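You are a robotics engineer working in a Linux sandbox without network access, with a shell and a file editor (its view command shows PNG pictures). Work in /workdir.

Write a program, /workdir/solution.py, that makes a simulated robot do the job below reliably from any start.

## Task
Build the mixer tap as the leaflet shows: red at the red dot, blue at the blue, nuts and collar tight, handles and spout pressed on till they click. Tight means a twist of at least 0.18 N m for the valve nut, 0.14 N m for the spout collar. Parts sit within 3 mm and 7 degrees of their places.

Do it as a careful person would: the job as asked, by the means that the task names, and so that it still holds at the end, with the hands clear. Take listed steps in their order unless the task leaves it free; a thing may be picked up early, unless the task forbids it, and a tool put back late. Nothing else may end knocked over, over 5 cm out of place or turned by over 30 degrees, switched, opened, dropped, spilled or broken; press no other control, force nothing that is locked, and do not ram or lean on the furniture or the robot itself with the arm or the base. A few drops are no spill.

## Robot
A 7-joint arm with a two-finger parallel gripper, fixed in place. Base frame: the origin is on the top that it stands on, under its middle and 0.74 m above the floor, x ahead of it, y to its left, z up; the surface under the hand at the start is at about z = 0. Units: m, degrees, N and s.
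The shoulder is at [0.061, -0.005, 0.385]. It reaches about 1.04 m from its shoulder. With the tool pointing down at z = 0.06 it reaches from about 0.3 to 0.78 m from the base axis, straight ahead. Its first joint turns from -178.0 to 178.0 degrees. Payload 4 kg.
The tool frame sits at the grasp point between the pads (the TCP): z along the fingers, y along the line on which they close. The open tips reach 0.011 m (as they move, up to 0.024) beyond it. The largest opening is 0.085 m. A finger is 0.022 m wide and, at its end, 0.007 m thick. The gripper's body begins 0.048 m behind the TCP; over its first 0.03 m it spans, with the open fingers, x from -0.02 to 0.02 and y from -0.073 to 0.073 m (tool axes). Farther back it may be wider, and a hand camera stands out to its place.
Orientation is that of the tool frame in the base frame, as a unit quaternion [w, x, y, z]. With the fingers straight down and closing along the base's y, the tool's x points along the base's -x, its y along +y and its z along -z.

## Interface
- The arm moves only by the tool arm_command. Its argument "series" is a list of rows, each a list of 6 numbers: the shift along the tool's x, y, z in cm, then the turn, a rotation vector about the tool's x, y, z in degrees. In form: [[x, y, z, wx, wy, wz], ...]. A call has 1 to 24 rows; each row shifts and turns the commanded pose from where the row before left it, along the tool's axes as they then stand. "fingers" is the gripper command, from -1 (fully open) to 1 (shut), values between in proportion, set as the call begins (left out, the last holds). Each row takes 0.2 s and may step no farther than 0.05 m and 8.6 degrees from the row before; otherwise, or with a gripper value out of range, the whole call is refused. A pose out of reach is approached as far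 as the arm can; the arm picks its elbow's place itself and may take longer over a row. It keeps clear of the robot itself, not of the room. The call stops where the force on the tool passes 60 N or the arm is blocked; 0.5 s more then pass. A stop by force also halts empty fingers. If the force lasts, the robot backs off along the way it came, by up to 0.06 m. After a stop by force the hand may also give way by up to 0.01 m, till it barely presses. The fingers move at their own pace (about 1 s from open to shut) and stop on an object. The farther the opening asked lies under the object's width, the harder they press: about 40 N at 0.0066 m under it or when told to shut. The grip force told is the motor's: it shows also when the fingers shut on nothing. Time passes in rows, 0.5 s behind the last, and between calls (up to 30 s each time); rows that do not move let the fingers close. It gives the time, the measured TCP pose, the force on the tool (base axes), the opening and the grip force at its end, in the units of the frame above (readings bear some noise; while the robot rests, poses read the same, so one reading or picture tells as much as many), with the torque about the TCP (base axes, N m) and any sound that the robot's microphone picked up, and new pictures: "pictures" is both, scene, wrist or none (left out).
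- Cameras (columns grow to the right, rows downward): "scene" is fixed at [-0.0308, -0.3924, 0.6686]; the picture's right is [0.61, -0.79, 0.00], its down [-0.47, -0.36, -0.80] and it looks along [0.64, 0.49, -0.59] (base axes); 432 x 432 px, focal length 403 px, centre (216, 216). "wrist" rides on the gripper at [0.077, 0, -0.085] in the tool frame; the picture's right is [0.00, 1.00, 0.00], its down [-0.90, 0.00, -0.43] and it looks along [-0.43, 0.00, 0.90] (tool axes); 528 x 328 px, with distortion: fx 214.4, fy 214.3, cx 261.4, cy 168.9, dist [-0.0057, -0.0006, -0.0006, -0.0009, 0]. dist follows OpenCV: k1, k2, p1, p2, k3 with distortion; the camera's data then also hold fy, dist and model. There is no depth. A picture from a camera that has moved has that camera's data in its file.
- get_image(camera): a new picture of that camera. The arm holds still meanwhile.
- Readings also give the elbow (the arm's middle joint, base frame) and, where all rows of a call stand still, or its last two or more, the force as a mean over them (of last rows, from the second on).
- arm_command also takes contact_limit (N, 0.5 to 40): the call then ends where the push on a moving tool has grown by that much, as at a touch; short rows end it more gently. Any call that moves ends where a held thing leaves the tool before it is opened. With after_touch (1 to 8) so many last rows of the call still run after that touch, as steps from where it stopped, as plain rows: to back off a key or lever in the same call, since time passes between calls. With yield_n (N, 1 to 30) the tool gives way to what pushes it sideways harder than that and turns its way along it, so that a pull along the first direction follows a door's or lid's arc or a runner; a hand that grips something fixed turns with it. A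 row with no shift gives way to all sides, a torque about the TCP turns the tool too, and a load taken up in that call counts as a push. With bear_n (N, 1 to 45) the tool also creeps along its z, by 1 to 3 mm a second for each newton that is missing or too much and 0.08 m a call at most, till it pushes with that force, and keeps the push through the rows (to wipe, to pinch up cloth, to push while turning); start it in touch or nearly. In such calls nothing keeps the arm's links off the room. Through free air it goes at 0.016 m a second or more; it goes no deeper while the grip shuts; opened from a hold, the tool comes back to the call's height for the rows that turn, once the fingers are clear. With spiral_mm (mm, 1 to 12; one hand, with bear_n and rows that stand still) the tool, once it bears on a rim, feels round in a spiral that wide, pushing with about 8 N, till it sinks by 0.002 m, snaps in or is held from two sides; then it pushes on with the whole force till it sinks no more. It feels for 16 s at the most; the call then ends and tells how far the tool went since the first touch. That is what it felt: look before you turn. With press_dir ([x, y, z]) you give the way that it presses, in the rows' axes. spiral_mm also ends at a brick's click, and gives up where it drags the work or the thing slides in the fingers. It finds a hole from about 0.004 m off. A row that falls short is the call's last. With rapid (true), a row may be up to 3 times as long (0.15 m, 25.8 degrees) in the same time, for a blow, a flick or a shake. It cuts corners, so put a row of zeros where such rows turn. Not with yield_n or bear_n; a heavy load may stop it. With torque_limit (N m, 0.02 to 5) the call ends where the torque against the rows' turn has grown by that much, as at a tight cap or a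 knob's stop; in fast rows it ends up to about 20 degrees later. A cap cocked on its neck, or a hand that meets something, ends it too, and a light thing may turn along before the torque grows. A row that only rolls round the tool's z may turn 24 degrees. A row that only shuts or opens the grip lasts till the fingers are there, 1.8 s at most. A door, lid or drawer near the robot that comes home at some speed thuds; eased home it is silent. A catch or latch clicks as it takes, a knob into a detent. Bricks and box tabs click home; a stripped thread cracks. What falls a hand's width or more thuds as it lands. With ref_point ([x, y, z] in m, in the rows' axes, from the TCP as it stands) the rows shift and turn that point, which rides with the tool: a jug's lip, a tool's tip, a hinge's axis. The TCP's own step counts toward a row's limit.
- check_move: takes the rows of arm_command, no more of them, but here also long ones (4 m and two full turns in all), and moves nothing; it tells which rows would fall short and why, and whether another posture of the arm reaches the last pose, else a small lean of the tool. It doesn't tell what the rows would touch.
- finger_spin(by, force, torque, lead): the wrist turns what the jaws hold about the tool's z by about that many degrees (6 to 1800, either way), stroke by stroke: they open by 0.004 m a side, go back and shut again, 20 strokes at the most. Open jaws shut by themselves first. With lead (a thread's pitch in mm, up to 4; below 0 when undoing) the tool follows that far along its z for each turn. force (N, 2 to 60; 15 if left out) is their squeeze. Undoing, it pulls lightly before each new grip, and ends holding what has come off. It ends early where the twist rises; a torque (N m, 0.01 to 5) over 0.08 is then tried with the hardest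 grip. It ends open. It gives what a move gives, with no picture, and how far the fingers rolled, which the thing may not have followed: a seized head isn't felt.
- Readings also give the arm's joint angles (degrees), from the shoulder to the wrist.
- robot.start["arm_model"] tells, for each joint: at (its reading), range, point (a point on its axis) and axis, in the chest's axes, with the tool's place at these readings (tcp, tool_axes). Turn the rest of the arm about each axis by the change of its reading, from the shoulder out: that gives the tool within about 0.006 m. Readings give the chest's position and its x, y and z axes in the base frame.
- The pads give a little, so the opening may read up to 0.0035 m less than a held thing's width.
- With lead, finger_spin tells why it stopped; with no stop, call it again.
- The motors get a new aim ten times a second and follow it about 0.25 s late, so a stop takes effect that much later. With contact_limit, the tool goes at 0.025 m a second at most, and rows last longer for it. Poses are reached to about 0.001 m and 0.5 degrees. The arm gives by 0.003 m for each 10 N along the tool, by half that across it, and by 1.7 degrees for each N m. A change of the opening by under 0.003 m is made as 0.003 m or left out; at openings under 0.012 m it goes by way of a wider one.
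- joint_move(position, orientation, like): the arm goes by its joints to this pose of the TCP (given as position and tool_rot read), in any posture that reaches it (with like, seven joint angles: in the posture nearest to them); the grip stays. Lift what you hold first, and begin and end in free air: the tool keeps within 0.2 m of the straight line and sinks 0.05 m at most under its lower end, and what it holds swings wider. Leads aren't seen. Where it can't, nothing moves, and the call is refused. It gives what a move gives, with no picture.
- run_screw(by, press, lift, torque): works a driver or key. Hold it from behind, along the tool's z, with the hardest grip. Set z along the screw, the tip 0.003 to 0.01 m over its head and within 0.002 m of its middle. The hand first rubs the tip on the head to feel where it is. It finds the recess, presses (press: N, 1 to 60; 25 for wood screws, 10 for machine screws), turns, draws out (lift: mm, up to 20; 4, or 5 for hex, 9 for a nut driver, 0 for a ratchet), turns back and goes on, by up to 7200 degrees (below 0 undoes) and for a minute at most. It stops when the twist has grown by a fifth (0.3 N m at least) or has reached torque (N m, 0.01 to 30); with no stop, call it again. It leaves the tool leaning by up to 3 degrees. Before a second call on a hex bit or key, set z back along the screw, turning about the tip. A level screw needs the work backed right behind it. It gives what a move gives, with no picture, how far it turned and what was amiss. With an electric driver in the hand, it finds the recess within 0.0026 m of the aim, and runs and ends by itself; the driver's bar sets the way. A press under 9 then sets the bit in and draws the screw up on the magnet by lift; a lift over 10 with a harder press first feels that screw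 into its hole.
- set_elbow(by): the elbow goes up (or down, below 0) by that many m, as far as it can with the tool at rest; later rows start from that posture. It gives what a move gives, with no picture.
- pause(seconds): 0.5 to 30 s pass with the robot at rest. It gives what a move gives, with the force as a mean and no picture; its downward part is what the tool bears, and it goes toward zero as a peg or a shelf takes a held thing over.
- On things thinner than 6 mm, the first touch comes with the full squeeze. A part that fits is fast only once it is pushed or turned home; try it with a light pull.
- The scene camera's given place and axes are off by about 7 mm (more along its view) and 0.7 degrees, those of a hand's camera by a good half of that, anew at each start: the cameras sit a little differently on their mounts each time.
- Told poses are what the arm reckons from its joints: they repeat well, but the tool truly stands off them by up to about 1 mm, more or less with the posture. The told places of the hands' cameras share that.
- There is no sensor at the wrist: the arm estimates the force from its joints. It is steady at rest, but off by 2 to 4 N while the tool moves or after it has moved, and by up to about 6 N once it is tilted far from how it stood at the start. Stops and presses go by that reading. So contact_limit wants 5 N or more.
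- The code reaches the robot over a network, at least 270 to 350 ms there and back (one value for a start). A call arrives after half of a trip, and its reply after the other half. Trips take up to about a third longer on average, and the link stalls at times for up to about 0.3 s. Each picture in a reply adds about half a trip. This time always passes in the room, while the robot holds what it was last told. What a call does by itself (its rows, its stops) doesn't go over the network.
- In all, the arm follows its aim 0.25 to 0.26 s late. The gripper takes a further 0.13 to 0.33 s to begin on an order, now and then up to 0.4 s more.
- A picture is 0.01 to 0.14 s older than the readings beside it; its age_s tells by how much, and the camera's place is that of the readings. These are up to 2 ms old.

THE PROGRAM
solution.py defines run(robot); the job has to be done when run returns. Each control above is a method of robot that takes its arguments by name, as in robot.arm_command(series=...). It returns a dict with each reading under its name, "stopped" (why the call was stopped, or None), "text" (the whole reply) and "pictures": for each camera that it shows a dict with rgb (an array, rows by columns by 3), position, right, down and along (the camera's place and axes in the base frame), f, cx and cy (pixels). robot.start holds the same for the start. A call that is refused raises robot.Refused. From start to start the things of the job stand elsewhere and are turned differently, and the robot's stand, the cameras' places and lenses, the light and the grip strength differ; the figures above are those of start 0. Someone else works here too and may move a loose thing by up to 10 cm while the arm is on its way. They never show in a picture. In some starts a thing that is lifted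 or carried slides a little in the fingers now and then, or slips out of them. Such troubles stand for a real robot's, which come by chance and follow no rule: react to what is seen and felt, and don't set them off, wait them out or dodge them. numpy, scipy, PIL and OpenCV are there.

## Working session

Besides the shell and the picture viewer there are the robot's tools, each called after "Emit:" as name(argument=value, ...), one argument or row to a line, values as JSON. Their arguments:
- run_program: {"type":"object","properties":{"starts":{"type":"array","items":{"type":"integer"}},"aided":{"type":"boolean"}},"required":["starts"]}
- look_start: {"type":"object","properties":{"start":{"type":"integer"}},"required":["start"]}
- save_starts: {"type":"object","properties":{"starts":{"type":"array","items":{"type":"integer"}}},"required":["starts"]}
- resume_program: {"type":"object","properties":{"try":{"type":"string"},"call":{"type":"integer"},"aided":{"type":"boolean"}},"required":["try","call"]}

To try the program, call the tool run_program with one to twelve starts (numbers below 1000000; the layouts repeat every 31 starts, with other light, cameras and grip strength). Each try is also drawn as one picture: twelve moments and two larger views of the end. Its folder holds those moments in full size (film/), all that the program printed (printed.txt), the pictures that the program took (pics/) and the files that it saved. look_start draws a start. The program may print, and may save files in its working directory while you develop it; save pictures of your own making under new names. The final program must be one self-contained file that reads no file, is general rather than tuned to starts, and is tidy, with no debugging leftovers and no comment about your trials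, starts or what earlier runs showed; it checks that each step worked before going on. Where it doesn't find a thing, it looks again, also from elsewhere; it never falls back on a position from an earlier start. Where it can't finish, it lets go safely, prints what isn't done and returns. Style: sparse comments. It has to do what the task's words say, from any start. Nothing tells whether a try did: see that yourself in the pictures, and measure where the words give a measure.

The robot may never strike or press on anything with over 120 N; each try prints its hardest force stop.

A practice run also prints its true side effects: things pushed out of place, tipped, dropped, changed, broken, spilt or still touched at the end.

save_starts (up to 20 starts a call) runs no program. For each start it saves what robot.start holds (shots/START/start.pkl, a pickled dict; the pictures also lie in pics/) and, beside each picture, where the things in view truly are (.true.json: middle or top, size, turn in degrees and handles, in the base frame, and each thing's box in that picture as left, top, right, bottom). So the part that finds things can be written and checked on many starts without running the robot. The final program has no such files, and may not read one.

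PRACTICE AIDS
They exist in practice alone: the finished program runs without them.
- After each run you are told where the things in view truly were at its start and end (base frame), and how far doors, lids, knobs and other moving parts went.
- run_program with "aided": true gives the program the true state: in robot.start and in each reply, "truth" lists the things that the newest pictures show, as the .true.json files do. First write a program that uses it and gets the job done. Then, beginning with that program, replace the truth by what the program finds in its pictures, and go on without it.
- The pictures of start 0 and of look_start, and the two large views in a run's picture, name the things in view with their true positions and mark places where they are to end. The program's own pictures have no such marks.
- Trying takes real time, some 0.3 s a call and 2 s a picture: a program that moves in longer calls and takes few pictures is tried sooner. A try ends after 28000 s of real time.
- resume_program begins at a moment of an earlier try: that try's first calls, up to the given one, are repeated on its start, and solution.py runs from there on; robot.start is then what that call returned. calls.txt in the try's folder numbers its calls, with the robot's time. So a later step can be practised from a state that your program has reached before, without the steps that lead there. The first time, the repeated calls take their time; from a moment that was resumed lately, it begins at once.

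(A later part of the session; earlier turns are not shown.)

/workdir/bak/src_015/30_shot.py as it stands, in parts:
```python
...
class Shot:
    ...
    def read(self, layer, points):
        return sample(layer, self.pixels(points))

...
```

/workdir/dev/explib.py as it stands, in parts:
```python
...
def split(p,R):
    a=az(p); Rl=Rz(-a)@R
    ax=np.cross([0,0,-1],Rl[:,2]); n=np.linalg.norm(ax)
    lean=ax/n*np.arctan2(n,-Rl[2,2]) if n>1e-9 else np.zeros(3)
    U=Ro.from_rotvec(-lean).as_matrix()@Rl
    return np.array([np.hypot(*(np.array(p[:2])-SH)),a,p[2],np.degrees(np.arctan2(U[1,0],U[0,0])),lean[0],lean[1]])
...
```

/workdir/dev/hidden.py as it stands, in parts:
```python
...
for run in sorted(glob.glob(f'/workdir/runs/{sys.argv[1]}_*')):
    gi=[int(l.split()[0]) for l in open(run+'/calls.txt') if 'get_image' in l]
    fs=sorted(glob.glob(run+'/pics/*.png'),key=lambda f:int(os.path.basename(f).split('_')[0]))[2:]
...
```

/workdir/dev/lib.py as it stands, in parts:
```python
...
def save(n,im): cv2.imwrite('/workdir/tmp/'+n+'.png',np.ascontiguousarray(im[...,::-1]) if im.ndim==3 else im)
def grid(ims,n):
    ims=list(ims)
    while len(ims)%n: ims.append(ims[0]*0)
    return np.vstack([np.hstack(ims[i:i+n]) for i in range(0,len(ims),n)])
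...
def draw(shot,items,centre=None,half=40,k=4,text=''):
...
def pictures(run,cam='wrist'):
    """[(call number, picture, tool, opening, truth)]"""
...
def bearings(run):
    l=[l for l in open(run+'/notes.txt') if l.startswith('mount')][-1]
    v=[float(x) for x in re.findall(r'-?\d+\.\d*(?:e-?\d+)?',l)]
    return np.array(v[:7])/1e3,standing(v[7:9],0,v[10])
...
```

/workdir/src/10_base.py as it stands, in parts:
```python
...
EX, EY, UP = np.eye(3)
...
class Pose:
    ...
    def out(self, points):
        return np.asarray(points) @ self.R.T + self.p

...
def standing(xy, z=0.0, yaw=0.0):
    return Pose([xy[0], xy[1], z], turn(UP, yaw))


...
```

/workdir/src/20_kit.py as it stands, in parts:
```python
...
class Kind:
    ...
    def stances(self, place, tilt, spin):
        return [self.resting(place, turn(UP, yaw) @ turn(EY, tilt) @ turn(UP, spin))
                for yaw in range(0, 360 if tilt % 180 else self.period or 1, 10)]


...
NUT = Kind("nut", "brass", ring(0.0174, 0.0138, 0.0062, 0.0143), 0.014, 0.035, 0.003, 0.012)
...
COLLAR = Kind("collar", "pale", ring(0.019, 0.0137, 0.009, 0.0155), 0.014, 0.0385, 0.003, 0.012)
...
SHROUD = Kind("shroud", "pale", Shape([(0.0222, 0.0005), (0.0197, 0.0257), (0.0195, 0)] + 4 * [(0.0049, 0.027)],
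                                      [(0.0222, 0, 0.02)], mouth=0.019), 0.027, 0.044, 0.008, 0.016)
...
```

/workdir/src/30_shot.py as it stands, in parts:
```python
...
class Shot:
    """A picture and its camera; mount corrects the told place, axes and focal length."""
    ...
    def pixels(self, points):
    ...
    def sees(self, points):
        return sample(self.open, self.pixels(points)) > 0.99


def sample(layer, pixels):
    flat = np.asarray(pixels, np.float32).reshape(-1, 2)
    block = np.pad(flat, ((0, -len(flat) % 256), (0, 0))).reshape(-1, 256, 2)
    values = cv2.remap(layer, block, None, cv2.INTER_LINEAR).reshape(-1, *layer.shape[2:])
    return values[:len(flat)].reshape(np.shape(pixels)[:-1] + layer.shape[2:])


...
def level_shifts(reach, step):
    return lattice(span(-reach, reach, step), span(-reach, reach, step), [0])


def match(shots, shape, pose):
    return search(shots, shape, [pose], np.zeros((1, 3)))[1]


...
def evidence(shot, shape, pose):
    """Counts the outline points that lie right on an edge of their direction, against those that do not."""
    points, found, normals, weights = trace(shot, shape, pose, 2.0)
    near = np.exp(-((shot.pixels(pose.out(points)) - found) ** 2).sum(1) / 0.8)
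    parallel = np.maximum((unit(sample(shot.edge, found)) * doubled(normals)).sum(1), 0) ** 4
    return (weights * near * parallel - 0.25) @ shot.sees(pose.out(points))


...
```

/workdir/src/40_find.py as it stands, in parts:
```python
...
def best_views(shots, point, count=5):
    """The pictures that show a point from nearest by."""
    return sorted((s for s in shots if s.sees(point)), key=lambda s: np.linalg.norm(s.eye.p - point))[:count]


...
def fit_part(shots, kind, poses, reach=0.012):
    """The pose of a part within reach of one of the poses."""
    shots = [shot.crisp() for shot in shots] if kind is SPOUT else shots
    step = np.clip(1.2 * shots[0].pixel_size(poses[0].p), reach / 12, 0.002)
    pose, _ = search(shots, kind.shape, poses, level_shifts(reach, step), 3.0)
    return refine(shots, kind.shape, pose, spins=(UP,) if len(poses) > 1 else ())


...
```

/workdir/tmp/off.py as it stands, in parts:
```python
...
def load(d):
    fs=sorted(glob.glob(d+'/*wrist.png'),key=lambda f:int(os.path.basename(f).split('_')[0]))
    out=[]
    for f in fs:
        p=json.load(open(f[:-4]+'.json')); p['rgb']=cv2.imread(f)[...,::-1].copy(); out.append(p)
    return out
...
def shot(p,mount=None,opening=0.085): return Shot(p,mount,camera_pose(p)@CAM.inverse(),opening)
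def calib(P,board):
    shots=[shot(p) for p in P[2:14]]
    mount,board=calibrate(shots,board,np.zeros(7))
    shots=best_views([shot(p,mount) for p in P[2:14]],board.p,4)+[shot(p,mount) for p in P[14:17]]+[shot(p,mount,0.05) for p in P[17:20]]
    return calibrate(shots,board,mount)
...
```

View /workdir/tmp/sheet.png

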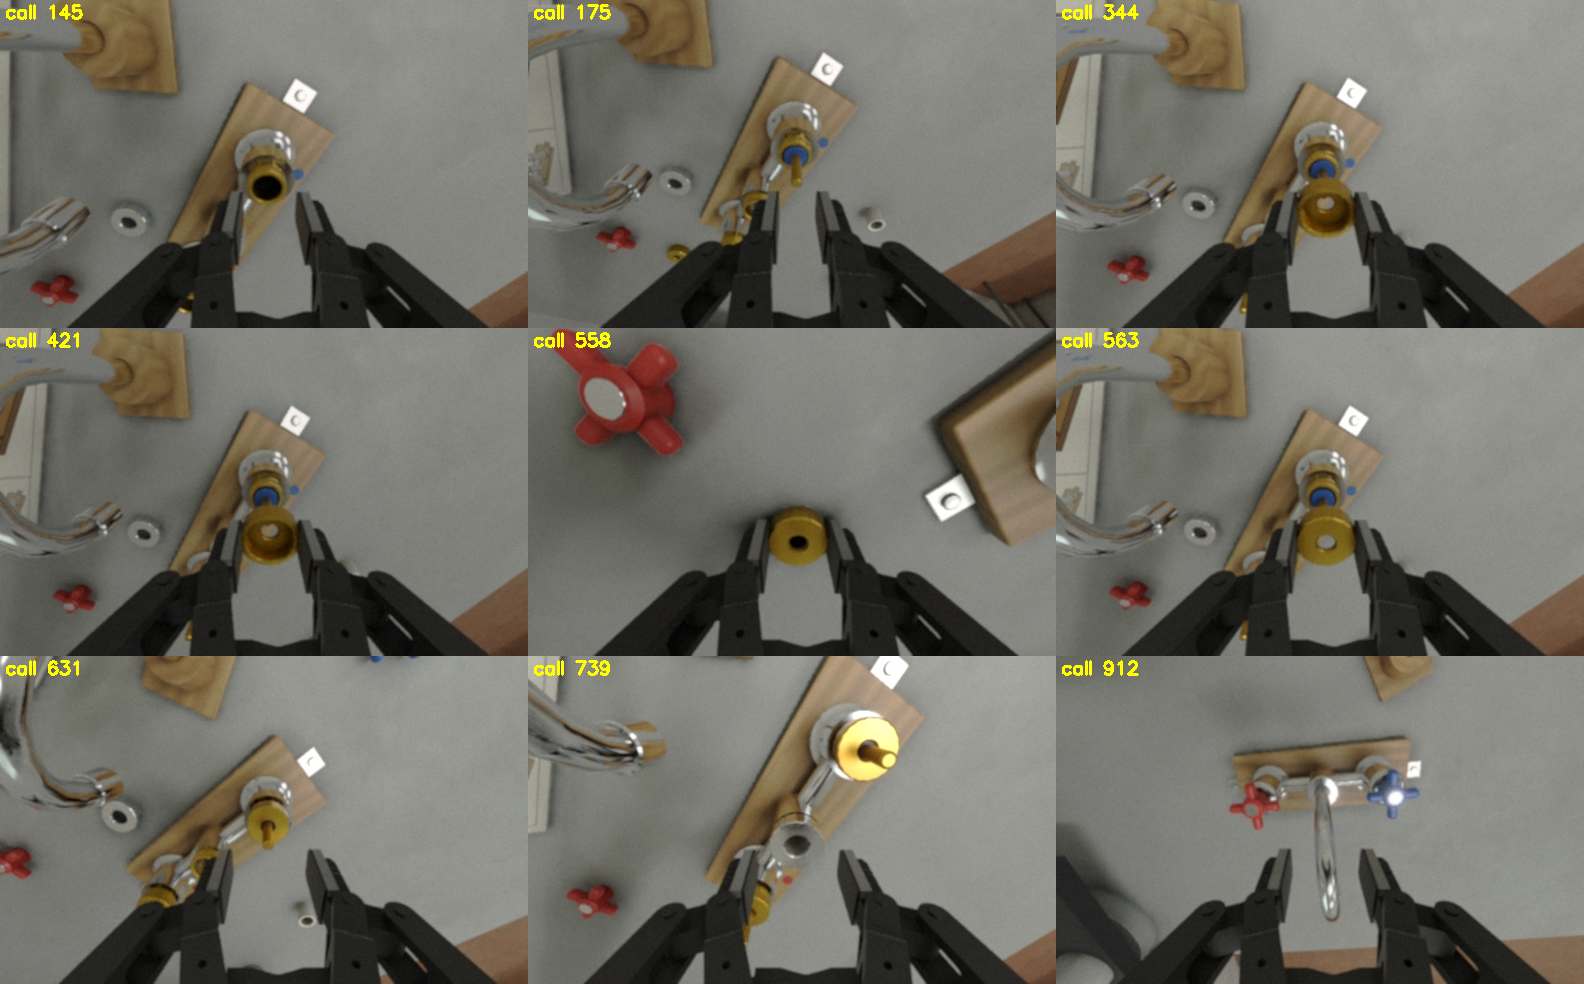

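View /workdir/tmp/sheet57.png

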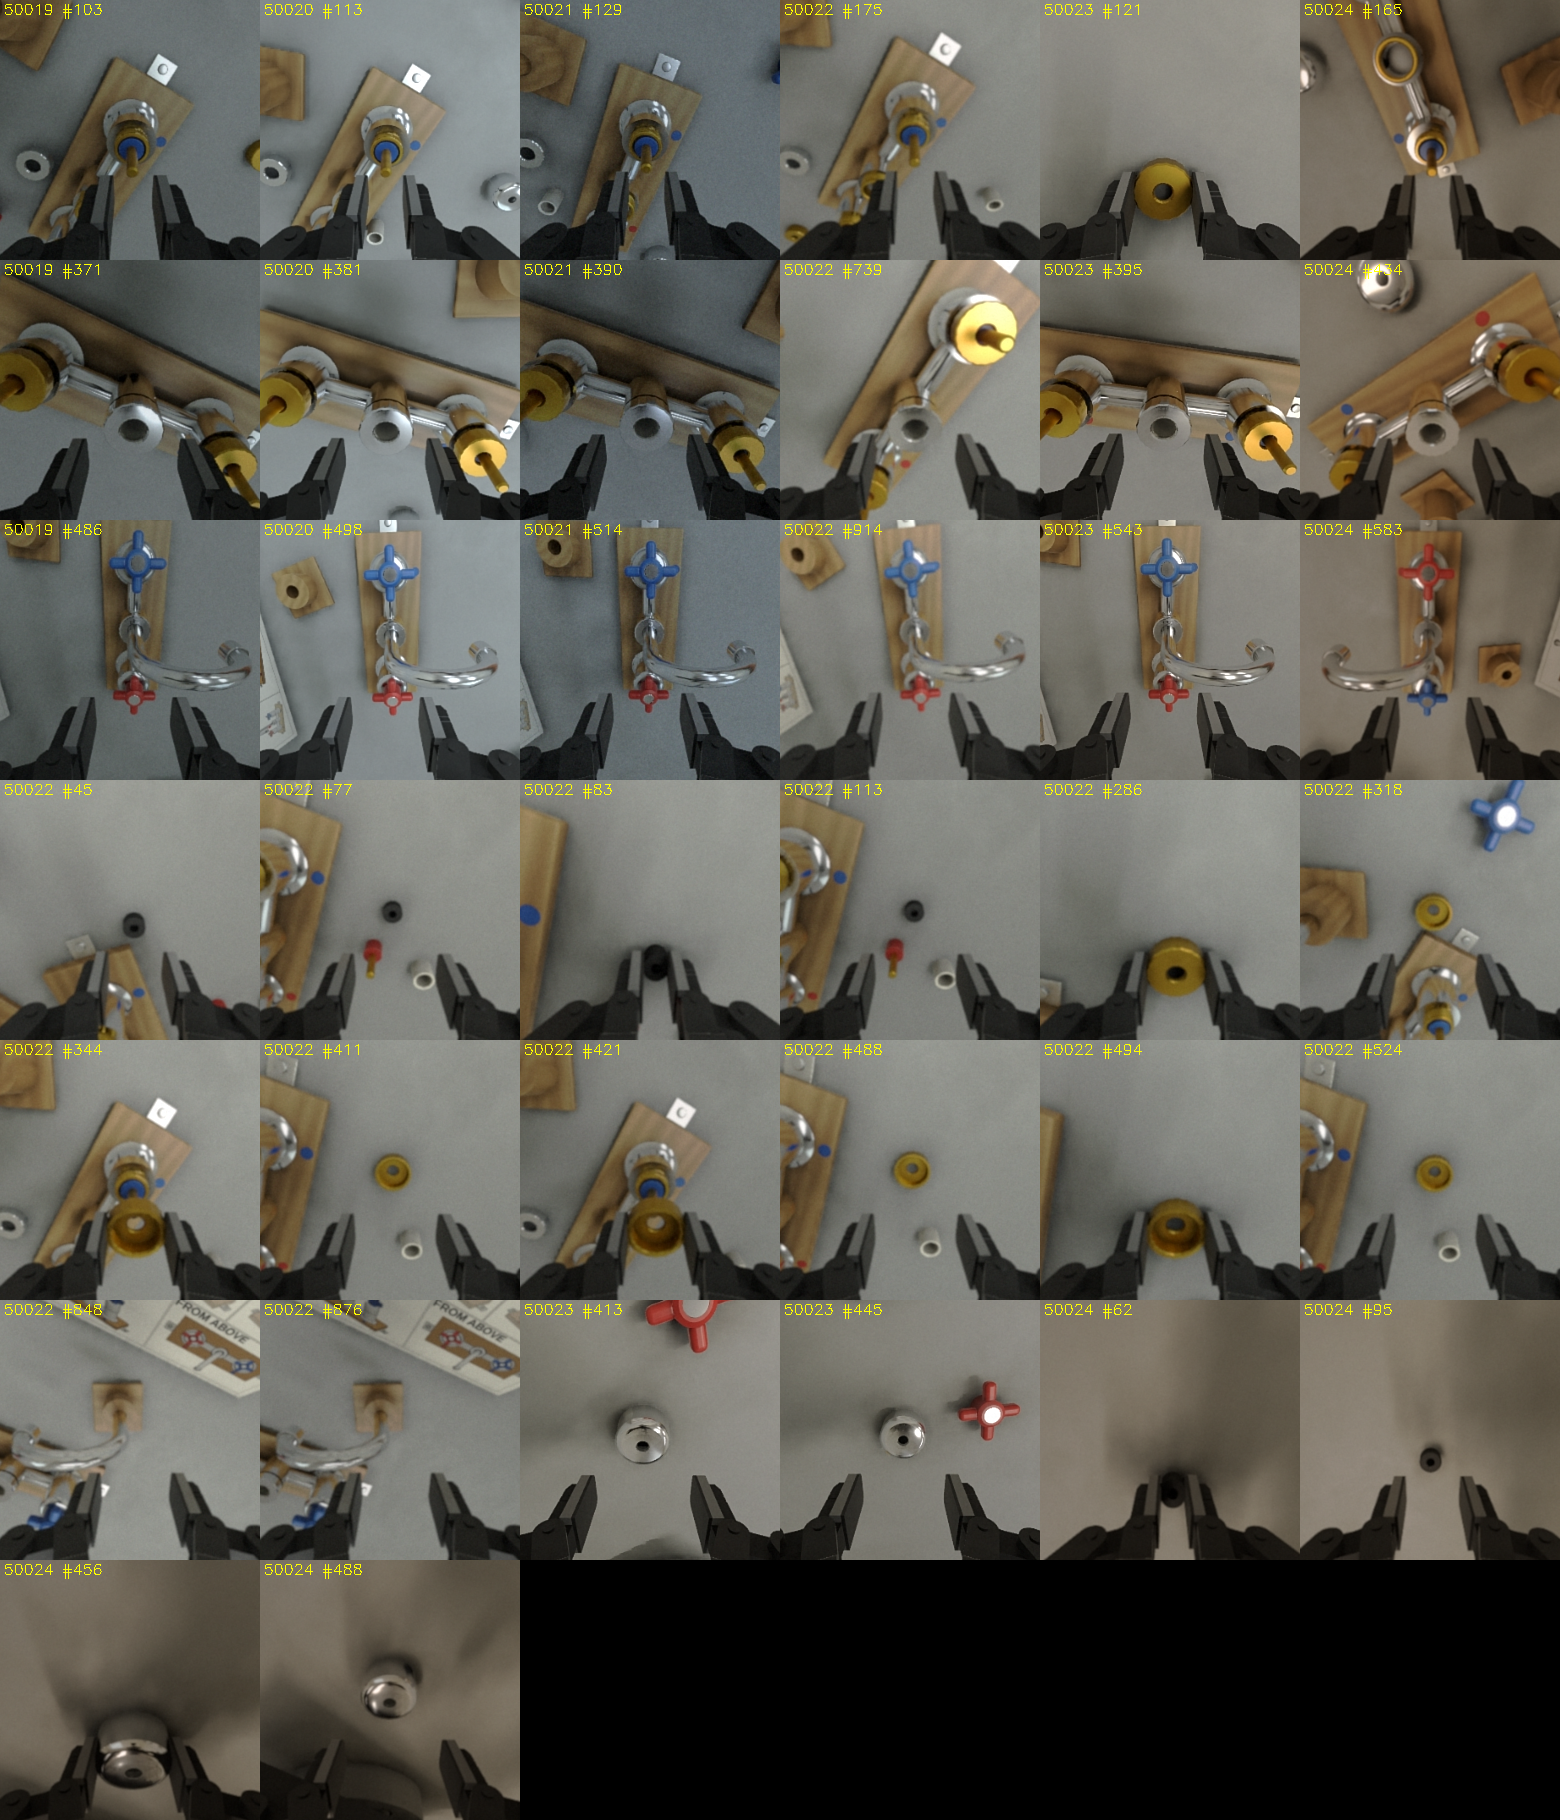

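```bash
cd /workdir && cat tmp/t.py; cat > tmp/n.py <<'EOF'
import sys,pickle; sys.path.insert(0,'/workdir/tmp')
from off import *
run='/workdir/runs/057_start50022'
gi=[int(l.split()[0]) for l in open(run+'/calls.txt') if 'get_image' in l]
P=load(run+'/pics'); calls=[0]+[c for c in gi if c!=2]; assert len(P)==len(calls)
mount,board=calib(P,standing((0.51,0.28),0,0)); print(mount*1e3,board.p)
cases=[]
for c in (318,411,488,524):
    k=calls.index(c); close=shot(P[k],mount,0.05); spot=close.tool.p*(1,1,0)
    views=[close]+best_views([shot(p,mount) for p in P[k-12:k]],spot,4)
    cases.append((c,mount,spot,[(dict(v.picture,rgb=cv2.imencode('.png',v.picture['rgb'])[1]),(v.tool.p,v.tool.R),v.opening) for v in views]))
    for tilt in (0,180):
        pose=fit_part(views,NUT,NUT.stances(spot,tilt,0))
        e=[evidence(v,NUT.shape,pose) for v in views]; print(c,tilt,pose.p,np.round(e,1),round(sum(e),1),round(match(views[:1],NUT.shape,pose),2))
pickle.dump(cases,open('/workdir/tmp/nut50022.pkl','wb'))
EOF
python tmp/n.py
```

```text
exec(open('/workdir/dev/lib.py').read())
KINDS={k.name:k for k in SMALL_PARTS}; good=0
for run,n,kind,mount,spot,T,V in pickle.load(open('tmp/closedata.pkl','rb')):
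    kind=KINDS[kind]; V=[Shot(p,mount,Pose(*t),w) for p,t,w in V]
    if not T: continue
    o=[]; bad=False
    for S in (V[1:],V[:4]):
        t0=time.time(); b,sc=find_part(S,spot,kind); e=1e3*np.hypot(*(kind.middle(b)-T['centre'])[:2])
        o.append('%3d %4d %.2f e%.1f %.1fs'%(round(b.tilt),heading(b.R[:,2])*(5<b.tilt<175),sc,e,time.time()-t0)); bad|=abs(b.tilt-T['tilt'])>10 or e>2.5
    good+=not bad
    if bad or run[:3]=='049': print(run[:3],run[9:],n,kind.name[-6:],'T',T['tilt'],'|',' | '.join(o))
print(good)
[-2.996   1.3381 -3.5125 -6.8692 -0.0052 -3.1197 -4.3821] [0.5106 0.2798 0.    ]
318 0 [0.6587 0.3283 0.    ] [-0.7 17.2 10.7  9.7  2.5] 39.4 0.67
318 180 [0.659  0.3278 0.014 ] [ 4.5 11.3  9.1  4.5 10.3] 39.7 0.7
411 0 [0.5927 0.1608 0.    ] [ 5.4 13.   9.2  4.8  9. ] 41.4 0.71
411 180 [0.593 0.16  0.014] [12.   7.6  1.7  6.7  5.9] 33.9 0.77
488 0 [0.5928 0.1596 0.    ] [ 6.8 14.8  8.9  6.1 11.5] 48.2 0.73
488 180 [0.593 0.159 0.014] [ 7.3  7.5  4.7 10.4  8. ] 37.9 0.72
524 0 [0.5953 0.1572 0.    ] [ 7.  12.8  7.   5.4 11.6] 43.9 0.7
524 180 [0.5954 0.1566 0.014 ] [10.4  8.   0.7 11.3  7.4] 37.7 0.76
```

```bash
cd /workdir && cat > tmp/cup.py <<'EOF'
exec(open('/workdir/dev/lib.py').read())
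import os,collections
K={'valve nut':NUT,'spout collar':COLLAR,'valve shroud':SHROUD}
data=[]
for r in sorted(glob.glob('/workdir/runs/0[2-5]*'))+['/workdir/tmp/l113']:
    if not os.path.exists(r+'/log.pkl'): continue
    try: mount,board=bearings(r if 'runs' in r else '/workdir/runs/054_start113')
    except Exception: continue
    cnt=collections.Counter()
    try: P=pictures(r)
    except Exception: continue
    for n,p,t,w,tr in P:
        if not 0.085<t.p[2]<0.135 or not tr: continue
        for x in tr:
            if x['name'] in K and x['tilt'] in (0,180) and x['foot_top_z'][0]<0.002 and np.hypot(*(t.p-x['centre'])[:2])<0.07:
                key=(x['name'],x['tilt'])
                if x['tilt']==0 and cnt[key]>=1 and abs(t.p[2]-0.12)>0.002: continue
                cnt[key]+=1
                data.append((os.path.basename(r),n,x['name'],x['tilt'],x['centre'],mount,dict(p,rgb=cv2.imencode('.png',p['rgb'])[1]),(t.p,t.R),w))
for run,n,kind,mount,spot,T,V in pickle.load(open('tmp/closedata.pkl','rb')):
    if T and T['name'] in K and T['tilt']==180 and not any(d[0]==run and d[1]==n for d in data):
        p,t,w=V[0]; data.append((run,n,T['name'],180,T['centre'],mount,dict(p,rgb=cv2.imencode('.png',p['rgb'])[1]),t,w))
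for c,mount,spot,V in pickle.load(open('tmp/nut50022.pkl','rb')): data.append(('50022',c,'valve nut',180,spot,mount,*V[0]))
pickle.dump(data,open('/tmp/cups.pkl','wb')); print(collections.Counter((d[2],d[3]) for d in data))
EOF
python tmp/cup.py; cat > tmp/cup2.py <<'EOF'
exec(open('/workdir/dev/lib.py').read())
import collections
K={'valve nut':(NUT,.0062),'spout collar':(COLLAR,.009),'valve shroud':(SHROUD,.0049)}
F=collections.defaultdict(list); ims=[]
for run,n,name,tilt,c,mount,p,t,w in pickle.load(open('/tmp/cups.pkl','rb')):
    kind,hole=K[name]; s=Shot(dict(p,rgb=cv2.imdecode(p['rgb'],1)),mount,Pose(*t),w); spot=np.array(c)*(1,1,0)
    if not s.sees(spot+kind.height*UP+level_shifts(0.012,0.012)).all(): continue
    up,down=[fit_part([s],kind,kind.stances(spot,a,0),0.003) for a in (0,180)]
    def light(pose): return np.median((sample(s.rgb,s.pixels(pose.out(kind.height*UP+level_shifts(hole/2.5,hole/5))))/s.grey).min(1))
    F[name,tilt].append((evidence(s,kind.shape,down)-evidence(s,kind.shape,up),light(up),light(down)))
    if tilt: ims.append(draw(s,[],spot+0.01*UP,36,1.8,'%.0f %.2f %.2f'%F[name,tilt][-1]))
for k in sorted(F):
    a=np.array(F[k]); print(k,len(a))
    for j,nm in enumerate(('ev down-up','light up','light down')): print('   ',nm,np.round(np.percentile(a[:,j],[0,5,50,95,100]),2))
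save('a',grid(ims[-33:],11))
EOF
python tmp/cup2.py
```

```text
Counter({('valve nut', 0): 91, ('valve shroud', 0): 85, ('spout collar', 0): 74, ('valve nut', 180): 8, ('valve shroud', 180): 6})
('spout collar', 0) 74
    ev down-up [-91.4  -54.37 -36.28 -24.32 -19.98]
    light up [0.06 0.12 0.29 0.49 0.68]
    light down [0.11 0.23 0.39 0.78 1.03]
('valve nut', 0) 90
    ev down-up [-74.25 -59.43 -23.84 -10.1   -7.24]
    light up [0.   0.01 0.16 0.35 0.46]
    light down [0.01 0.02 0.19 0.47 0.53]
('valve nut', 180) 8
    ev down-up [-5.34 -3.47  3.42 18.07 21.28]
    light up [0.01 0.1  0.32 0.5  0.57]
    light down [0.15 0.21 0.48 0.57 0.58]
('valve shroud', 0) 84
    ev down-up [-89.   -75.39 -53.61 -12.03  -3.44]
    light up [0.01 0.02 0.1  0.42 0.74]
    light down [0.05 0.22 0.37 1.03 1.28]
('valve shroud', 180) 5
    ev down-up [ 9.08  9.08 15.53 20.36 21.39]
    light up [0.71 0.74 0.83 0.95 0.96]
    light down [0.36 0.36 0.36 0.48 0.48]
```

View /workdir/tmp/a.png

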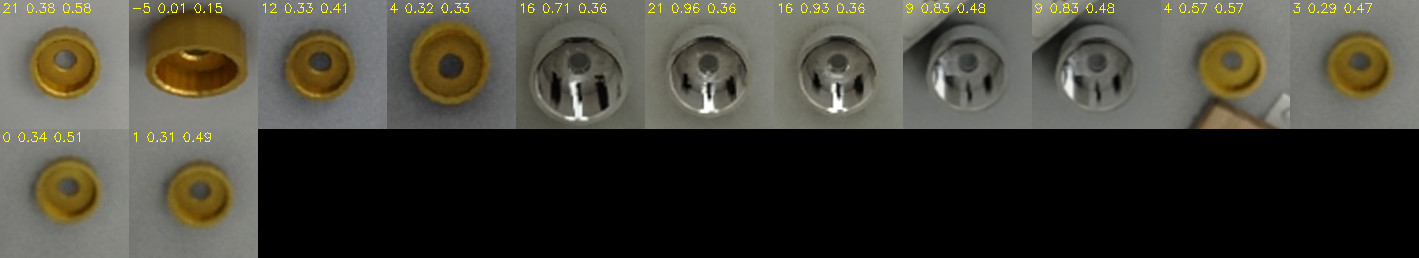

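```bash
cd /workdir && md5sum solution.py bak/final_056.py && ls src && wc -l src/*.py solution.py && diff -r src bak/src_055 && echo same
```

```text
93442d1fdaef94732fd4dace9360536b  solution.py
93442d1fdaef94732fd4dace9360536b  bak/final_056.py
10_base.py
20_kit.py
25_hand.py
30_shot.py
40_find.py
50_arm.py
60_table.py
70_worker.py
80_job.py
   183 src/10_base.py
    99 src/20_kit.py
    69 src/25_hand.py
   178 src/30_shot.py
   187 src/40_find.py
   162 src/50_arm.py
   155 src/60_table.py
   411 src/70_worker.py
   379 src/80_job.py
  1796 solution.py
  3619 total
same
```

```bash
cd /workdir && cat src/70_worker.py
```

```text
# ---------------------------------------------------------------- looking, reaching, carrying

OVERVIEW = 0.31
GRIP_ROOM, TURN_ROOM = 0.084, 0.105


def leaning(yaw, lean):
    return hanging((0, 0), 0, yaw).R @ turn(EY, lean)


def drawn_back(tool):
    return tool.shifted(-0.08 * tool.R[:, 2])


def grips_at(part, spot, yaws):
    """Tool poses with the finger tips at a spot, or as near as table and palm allow; the hand may lean
    about its closing line."""
    points = part.points()
    for lean, yaw in lattice(span(-55, 55, 5), yaws):
        R = leaning(yaw, lean)
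        slope = abs(R[2, 0])
        height = max(spot[2], points[:, 2].min() + 0.0025 + (0.011 - 0.01 * slope) * slope)
        tool = Pose([*spot[:2], height] - R @ [-0.01 * R[2, 0], 0, tip_reach(part.kind.width)], R)
        lifts = [lift for lift in span(0, 0.021, 0.003) if not in_palm(tool.into(points - lift * UP))]
        if lifts:
            yield tool.shifted(lifts[0] * UP)


def grips(part):
    """Ways to take a part so that it can be set upright, as (cost, tool pose)."""
    kind, axis = part.kind, part.pose.R[:, 2]
    if abs(axis[2]) > 0.9:
        yaws = part.pose.yaw + np.array(kind.grip_yaws)
        spot = part.pose.out(kind.tips * UP) if part.stands() else part.ground()
    else:
        yaws = heading(axis) + np.array([0, 180])
        spot = part.pose.out(kind.waist * UP) - 0.008 * UP
    for tool in grips_at(part, spot, yaws):
        askew = angle_between(tool.R[:, 2], -axis)
        yield (askew > 1) + askew / 25 + 10 * (not part.stands() and askew > max(part.pose.tilt, 90) - 33), tool


def makeshift_grips(part):
    """Other ways to take a lying part: the spout anywhere along its tube, the rest by their two ends."""
    ends = [(a, b) for _, a, b in SPOUT.shape.rods] if part.kind is SPOUT else [(0 * UP, part.kind.height * UP)]
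    for a, b in part.pose.out(ends):
        yaws = heading(b - a) + np.array([0, 180] if part.kind is SPOUT else [-90, 90])
        for tool in grips_at(part, (a + b) / 2 - 0.008 * UP, yaws):
            yield (180 - tool.tilt) / 25, tool


def righting_cost(kind, pose, points):
    """How hard it would be to take a lying part from the side of its top, so as to stand it up."""
    tools = [Pose(pose.out(kind.waist * UP) + 0.02 * UP, leaning(heading(pose.R[:, 2]) + yaw, lean))
             for yaw, lean in ((0, -45), (180, 45))]
    tool = min(tools, key=strain)
    return min(strain(tool), 8) + 500 * (0.012 - Hand(kind.opening).clearance([tool], points, 0.012))


def side_views(spout):
    """Tool poses over the spout, with their cost, from which the camera looks past its arch at the block."""
    back = unit((SHOULDER - spout.p) * (1, 1, 0))
    for side, lean in lattice([-90, 90], span(0, 30, 5)):
        tool = hanging(spout.p, 0.223, spout.yaw + side).turned(np.cross(UP, back), lean)
        yield lean / 25 + abs(polar(tool)[3]) / 180, tool


def way_in(tool, checks, gap, slants):
    """Corners of a way from above to a tool pose that is free for all (hand, points), or None."""
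    level = unit(tool.R[:, 0] * (1, 1, 0))
    for slant, rise in lattice(slants, (0.06, 0.025)):
        door = tool.shifted(slant * level + rise * UP)
        corners = [door, tool.shifted(0.012 * UP), tool]
        poses = through(corners[::-1] + [door.shifted(0.2 * UP)], 0.01)
        if all(hand.clearance(poses, points, gap) >= gap for hand, points in checks):
            return corners
    return None


def apart_from(points, place):
    """The points without those of the socket at a place."""
    return points[np.hypot(*(points - place)[:, :2].T) > 0.029]


class Worker:
    """Looks, moves among the things, takes parts up and sets them down."""

    def __init__(self, robot):
        self.robot, self.arm = robot, Arm(robot)
        self.mount, self.tool_from_camera, self.finger_middle = None, None, 0.0
        self.table, self.held, self.in_hand = None, None, None

    def look(self):
        """A new picture from the hand. Its camera's place also tells the tool's pose most exactly."""
        picture = self.robot.get_image(camera="wrist")["pictures"]["wrist"]
        if self.tool_from_camera:
            self.arm.tool = camera_pose(picture) @ self.tool_from_camera
        return Shot(picture, self.mount, self.arm.tool, self.arm.opening)

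    def look_from(self, xy, yaw, height=OVERVIEW):
        goal = polar(hanging(xy, height, yaw))
        goal[0], goal[3] = np.clip(goal[0], 0.27, 0.67), np.clip(goal[3], -155, 155)
        self.travel(from_polar(goal), FULL_OPENING)
        return self.look()

    def look_closely(self, place):
        tools = [(0, hanging(place, 0.12, yaw)) for yaw in range(0, 360, 10)]
        self.travel(self.plan(tools, 0.05, self.table.points(), slants=[0])[-1], 0.05)
        return self.look()

    def spot_board(self):
        """A rough pose of the board, from where the hand is or else from a look round."""
        for azimuth in (None, 0, 45, 90, -45, -90):
            if azimuth is None:
                shots = [self.look()]
            else:
                shots = [self.look_from(standing(SHOULDER, 0, azimuth).out(0.5 * EX), azimuth)]
            shots.append(Shot(self.robot.get_image(camera="scene")["pictures"]["scene"]))
            pose, score = max(map(find_board, shots), key=lambda found: found[1])
            if score > 0.42:
                return pose.at_height(0)
        raise Trouble("the tap's board is not to be seen")

    def overview(self, board, wide=False):
        stations = np.array([(-0.25, 0), (-0.25, 0.16), (0, 0.16), (0.25, 0.16), (0.25, 0), (0, -0.04)])
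        stations, slant = (stations * (1.3, 1.5), 30) if wide else (stations, 90)
        return [self.look_from(board.out([x, side * y, 0]), board.yaw + slant + 90 * (side - 1))
                for side in (-1, 1) for x, y in stations[::-side]]

    def get_bearings(self):
        """Finds the board and the things round it, and calibrates the hand camera on the board."""
        board = self.spot_board()
        shots = self.overview(board)
        self.tool_from_camera = mean_pose([s.told.inverse() @ s.tool for s in shots])
        self.mount, board = calibrate(shots, board, np.zeros(7))
        for i, shot in enumerate(shots):
            shots[i] = Shot(shot.picture, self.mount, shot.tool, shot.opening)
        board = max((board, board.turned(UP, 180)), key=lambda pose: match(shots, BOARD, pose))
        self.table, self.arm.facing = Table(board), heading(board.p - SHOULDER)
        self.table.update(shots)
        shots = best_views(shots, board.p, 4)
        for yaw in self.arm.facing + np.array([90, 0, -90]):
            shots.append(self.look_from(standing(board.p, 0, yaw).out(-0.03 * EX), yaw, 0.21))
        for x in SOCKET_RADII:
            with suppress(Trouble):
                shots.append(self.look_closely(board.out(x * EX)))
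        self.mount, self.table.board = calibrate(shots, board, self.mount)
        last = shots[-1]
        pads = refine([Shot(last.picture, self.mount)], pad_edges(last.opening), last.tool, last.tool.R.T[1:])
        self.finger_middle = last.tool.into(pads.p)[1]
        note("mount", self.mount * 1e3, self.table.board.p, self.table.board.yaw, self.finger_middle * 1e3)  #DEV
        return shots

    def look_round(self, wide=False):
        """Finds the loose things anew, with a closer look at those that may have fallen."""
        shots = self.overview(self.table.board, wide)
        self.table.update(shots)
        for part in [part for part in self.table.upset() if part.pose]:
            with suppress(Trouble):
                spot = part.ground()
                views = [self.look_closely(spot)] + best_views(shots, spot, 4)
                part.pose = likeliest(views, part.kind, [part.pose, find_part(views, spot, part.kind)[0]])
                note("SAY close", round(part.pose.tilt), true(part.kind, spot)[-34:])  #DEV

    def hand(self, opening=None):
        opening = min(self.arm.opening if opening is None else opening, FULL_OPENING)
        return Hand(opening, self.held and self.held.kind, self.in_hand)

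    def route(self, goal, opening=None):
        """Poses up, and poses across and down to goal, no higher than the things on the way call for."""
        start, end = self.arm.polar(), polar(goal)
        hands, points = (self.hand(), self.hand(opening)), self.table.points(self.held) if self.table else STAND_POINTS
        gap = 0.03 if self.held and self.held.kind is SPOUT else 0.016
        for height in span(min(start[2], end[2], OVERVIEW), OVERVIEW, 0.02):
            over_start, over_end = (np.r_[c[:2], max(c[2], height), c[3:]] for c in (start, end))
            across = through([from_polar(over_start)] + arc(over_start, over_end), 0.016)
            if all(hand.clearance(across, points, gap) >= gap for hand in hands):
                break
        step = 0.022 if self.held else 0.048
        rise = arc(start, over_start, step) if height > start[2] else []
        across = [from_polar(over_start)] + arc(over_start, over_end, step)
        sink = across[-1:] + arc(over_end, end, step) if height > end[2] else []
        return rise, across + sink

    def travel(self, goal, opening=None):
        self.arm.unwind()
        rise, rest = self.route(goal, opening)
        if rise and opening and abs(opening - self.arm.opening) > 0.002:
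            self.arm.move(rise)
            rise = []
        self.arm.move(rise + rest, opening)

    def plan(self, options, opening, points, wanted=None, slants=(0, 0.03, -0.03, 0.06, -0.06, 0.1, -0.1)):
        """The way in to the best of the (cost, tool pose) options that is in reach, and free for the
        hand and for the part that it holds or wants."""
        self.arm.unwind()
        hand, ranked = self.hand(opening), []
        for cost, tool in options:
            cost += strain(tool) + strain(tool.at_height(max(tool.p[2] + 0.1, 0.17))) / 2 + abs(polar(tool)[3]) / 180
            gap = hand.clearance([tool], points, 0.014) if cost < 30 else 0
            if gap > 0.0015:
                ranked.append((cost + 0.016 / gap, gap, tool))
        for cost, gap, tool in sorted(ranked, key=lambda option: option[0])[:100]:
            checks = [(hand, points)]
            if wanted:
                checks.append((Hand(opening, wanted.kind, tool.inverse() @ wanted.pose),
                               points[KDTree(wanted.points()).query(points)[0] > 0.012]))
            corners = way_in(tool, checks, min(0.8 * gap, 0.008), slants)
            if corners and self.arm.reaches(sum(self.route(corners[0]), []) + through(corners)):
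                note("plan cost %.1f gap %.1f" % (cost, gap * 1e3), polar(tool), corners[0].p - tool.p)  #DEV
                return corners
        raise Blocked("no free way for the hand")

    def sight(self, part, door):
        """Goes to the start of the way in and corrects the part's pose by a picture from there.
        A faint match counts for more once a look round has found the part again."""
        kind, table, opening = part.kind, self.table, part.kind.opening
        if kind is SPOUT and part.stands():
            self.travel(min(side_views(part.pose), key=lambda view: view[0] + strain(view[1]))[1], opening)
            shots = [self.look()]
            table.block = refine(shots, BLOCK, search(shots, BLOCK, [table.block], level_shifts(0.03, 0.001))[0])
            pose = in_block(table.block, part.pose.yaw)
            score = 1.8 * match(shots, BLOCK, table.block) * share(shots, "wood", pose.p + level_shifts(0.03, 0.005))
        else:
            self.travel(door, opening)
            angle, reach = (2, 0.005) if kind is SPOUT else (20, 0.012)
            turns = span(-angle, angle, angle / 2) if kind.period or abs(part.pose.R[2, 2]) < 0.9 else [0]
            shots = [self.look()]
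            pose = fit_part(shots, kind, [part.pose.turned(UP, a, kind.middle(part.pose)) for a in turns], reach)
            score = likeness(shots, kind, pose)
        note("sight", kind.name, pose.p, (pose.p - part.pose.p) * 1e3, round(pose.yaw), round(score, 2), true(kind, pose.p))  #DEV
        if score < 0.375 * part.credit(part.pose):
            raise Trouble("the %s is not where it was" % kind.name)
        part.pose = pose

    def feels(self, kind):
        """Whether the fingers have stopped on a thing of that width."""
        return -0.5 * kind.squeeze < self.arm.opening - kind.width < 0.008

    def holds(self):
        """Whether the held part is still there once the fingers have had time to shut."""
        self.arm.aim = self.arm.tool
        self.arm.send([self.arm.aim] * 4)
        return self.feels(self.held.kind)

    def grasp(self, part, options):
        """Shuts the fingers on a part where it is; gives the corners of the way out."""
        arm, kind, before = self.arm, part.kind, part.pose
        part.tried += (part.pose.p,)
        arm.raise_elbow()
        corners = self.plan(options, kind.opening, self.table.points(part), part)
        self.sight(part, corners[0])
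        corners = [part.pose @ before.inverse() @ corner for corner in corners]
        if kind is SPOUT:
            self.travel(corners[0])
        part.touched = True
        try:
            arm.aim = arm.tool
            arm.move(through([arm.aim] + corners), contact_limit=8)
            arm.settle(corners[-1], 0.001)
            arm.grip(kind.width - kind.squeeze)
            if not self.feels(kind):
                raise Trouble("the fingers did not get the " + kind.name)
        except Trouble:
            arm.grip(kind.opening)
            arm.move(through([arm.aim] + [corner for corner in corners[::-1] if corner.p[2] > arm.aim.p[2]]))
            raise
        self.look()
        self.held, self.in_hand, part.tried = part, arm.tool.inverse() @ part.pose, ()
        self.in_hand.p[1] += self.finger_middle - kind.middle(self.in_hand)[1]
        note("in hand", self.in_hand.p * 1e3, arm.opening)  #DEV
        return corners[-2::-1]

    def take(self, part, ways=grips):
        way_out = self.grasp(part, ways(part))
        self.arm.move(through([self.arm.aim] + way_out, 0.006 if part.kind is SPOUT else 0.016))

    def held_pose(self):
        return self.arm.tool @ self.in_hand

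    def let_go(self):
        part = self.held
        part.pose, self.held = self.held_pose(), None
        self.arm.grip(part.kind.opening)

    def holds_true(self):
        """Whether a new picture shows the held part sitting as it was taken. The fingers hide a slim one."""
        if self.held.kind.width < 0.02:
            return True
        shots, shape, ahead = [self.look()], self.held.kind.shape, self.arm.tool.R[:, 0]
        here, best = (search(shots, shape, [self.held_pose()], np.outer(span(-reach, reach, 0.0003), ahead))[1]
                      for reach in (0.0018, 0.009))
        fit = refine(shots, shape, self.held_pose(), self.arm.tool.R.T[:2])  #DEV
        note("hold", (fit.p - self.held_pose().p) @ self.arm.tool.R * 1e3, "%.2f best %.2f at 0" % (here, best), self.arm.opening, self.held_pose().p, true(self.held.kind, self.held_pose().p))  #DEV
        return here > max(0.8 * best, 0.28)

    def free_spots(self, count=12):
        """Places near the board with room for the hand, well apart, the best first."""
        points, chosen = self.table.points(self.held), []
        spots = self.table.board.out(lattice(span(-0.24, 0.24, 0.02), span(-0.2, 0.1, 0.02), [0]))
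        room = np.array([np.hypot(*(points - spot)[:, :2].T).min() for spot in spots])
        off_reach = np.abs(np.hypot(*(spots - SHOULDER)[:, :2].T) - 0.55)
        cost = 0.1 * (off_reach + np.linalg.norm(spots - self.table.board.p, axis=1)) - np.minimum(room, 0.07)
        for i in np.argsort(cost):
            if room[i] >= min(room.max(), 0.05) and all(np.linalg.norm(spots[i] - other) > 0.045 for other in chosen):
                chosen.append(spots[i])
        return chosen[:count]

    def layings(self):
        """Ways to put the held part on the table, as (cost, tool pose): standing if the hand can lean
        that far, else on its side, for the next grip to stand it up."""
        kind, axis, points = self.held.kind, self.in_hand.R[:, 2], self.table.points(self.held)
        askew, spots = heading((-axis[2], -axis[0])), self.free_spots()
        for tilt, side, yaw in lattice([0, 10, kind.falls[0][0], self.held.pose.tilt], [-1, 1], span(0, 345, 15)):
            lean = wrap(side * tilt - askew)
            if abs(lean) < 60 and (tilt or side > 0):
                for rank, spot in enumerate(spots):
                    pose = kind.resting(spot + 0.003 * UP, leaning(yaw, lean) @ self.in_hand.R)
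                    cost = tilt / 5 if tilt <= 10 else tilt / 10 + righting_cost(kind, pose, points)
                    yield cost + 0.02 * rank, pose @ self.in_hand.inverse()

    def set_down(self, ways=None):
        """Puts the held part on a free spot, from where it can be taken better."""
        arm, part = self.arm, self.held
        corners = self.plan(ways or self.layings(), part.kind.opening, self.table.points(part))
        self.travel(corners[0])
        arm.move(through(corners[:2], 0.022))
        arm.feel(-0.018 * UP)
        self.let_go()
        R = turn(UP, part.pose.yaw) if part.pose.tilt < 30 else part.pose.R
        part.pose = part.kind.resting(part.ground() * (1, 1, 0), R)
        arm.move(through([arm.aim] + corners[-2::-1]))

    def lift_out(self, part, kind, ways):
        """Moves a part to a free spot as it lies, gripping it as if it were of that kind."""
        moved, part.pose, part.touched = replace(part, kind=kind), None, True
        try:
            self.take(moved, ways)
            points = self.table.points()
            poses = [kind.resting(spot + 0.003 * UP, turn(UP, yaw) @ moved.pose.R)
                     for spot in self.free_spots() for yaw in range(0, 360, 15)]
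            self.set_down((0 if moved.stands() else righting_cost(part.kind, pose, points),
                           pose @ self.in_hand.inverse()) for pose in poses)
        finally:
            part.pose = None if self.held else moved.pose

    def get_at(self, part):
        """Frees a part that the usual grips cannot take: lifts it out, or else moves its nearest neighbour away."""
        note("SAY get at")  #DEV
        kind = part.kind
        try:
            if kind in HANDLES.values() and abs(part.pose.tilt - 90) > 80:
                return self.lift_out(part, replace(kind, width=HANDLE_SPAN, grip_yaws=(0, 90, 180, 270)), grips)
            if kind not in HANDLES.values() and abs(part.pose.tilt - 90) < 20:
                return self.lift_out(part, kind if kind is SPOUT else replace(kind, width=kind.height), makeshift_grips)
        except Blocked:
            if self.held:
                raise
        others = {np.linalg.norm(other.ground() - part.ground()): other
                  for small in SMALL_PARTS for other in self.table.loose(small) if other is not part}
        if min(others, default=np.inf) > 0.08:
            raise Blocked("the hand cannot get at the " + kind.name)
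        self.take(others[min(others)])
        return self.set_down()

    def swings(self):
        """Ways to turn the spout in its block, as (cost, grip, angle)."""
        spout = self.table.spout
        points = apart_from(self.table.points(spout), spout.pose.p)
        for cost, grip in grips(spout):
            hand = Hand(SPOUT.opening, SPOUT, grip.inverse() @ spout.pose)
            for side in (-1, 1) if cost < 2.3 else ():
                for angle in side * span(0, 120, 10):
                    tool = grip.turned(UP, angle, spout.pose.p)
                    effort = strain(grip.shifted(0.1 * UP)) + strain(tool.shifted(0.1 * UP))
                    if effort > 5 or abs(polar(grip)[3] + angle) > 140 or hand.clearance([tool], points, 0.012) < 0.012:
                        break
                    yield cost + effort, grip, angle

    def make_room(self, place, room):
        """Swings the spout round in its block if its arch hangs over a place where the hand has to work."""
        arm, table, spout = self.arm, self.table, self.table.spout
        loose = [part.pose.p for part in table.parts if part.pose and not part.fitted]
        sockets = [table.board.out(x * EX) for x in SOCKET_RADII]

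        def lack(angle, places, room):
            arch = spout.pose.turned(UP, angle).out(np.outer(span(0.03, 0.092, 0.01), EX))
            return np.maximum(room - np.linalg.norm((arch[:, None] - places)[..., :2], axis=2).min(0), 0).sum()

        def drawback(swing):
            cost, _, angle = swing
            crowding = 2 * lack(angle, [place], room) + lack(angle, loose, GRIP_ROOM) + lack(angle, sockets, TURN_ROOM)
            return crowding + 0.005 * cost + 1e-5 * abs(angle)
        if spout.fitted or not spout.stands() or lack(0, [place], room) < 0.012:
            return
        _, grip, angle = min(self.swings(), key=drawback, default=(0, None, 0))
        if lack(angle, [place], room) < lack(0, [place], room) - 0.012:
            note("SAY swing", angle, "%.3f %.3f %.3f" % (lack(0, [place], room), lack(angle, [place], room), lack(angle, sockets, TURN_ROOM)), "lean %d" % round(180 - grip.tilt))  #DEV
            with suppress(Blocked):
                self.grasp(spout, [(0, grip)])
                arm.move([arm.aim.turned(UP, a, spout.pose.p) for a in span(0, angle, 6)])
                self.leave_spout()

    def leave_spout(self):
        """Lets go of the spout in its block and draws the fingers back from under its arch."""
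        arm, spout = self.arm, self.held
        self.let_go()
        spout.pose = in_block(self.table.block, spout.pose.yaw)
        arm.send(line(arm.aim, drawn_back(arm.aim), 0.02))
```

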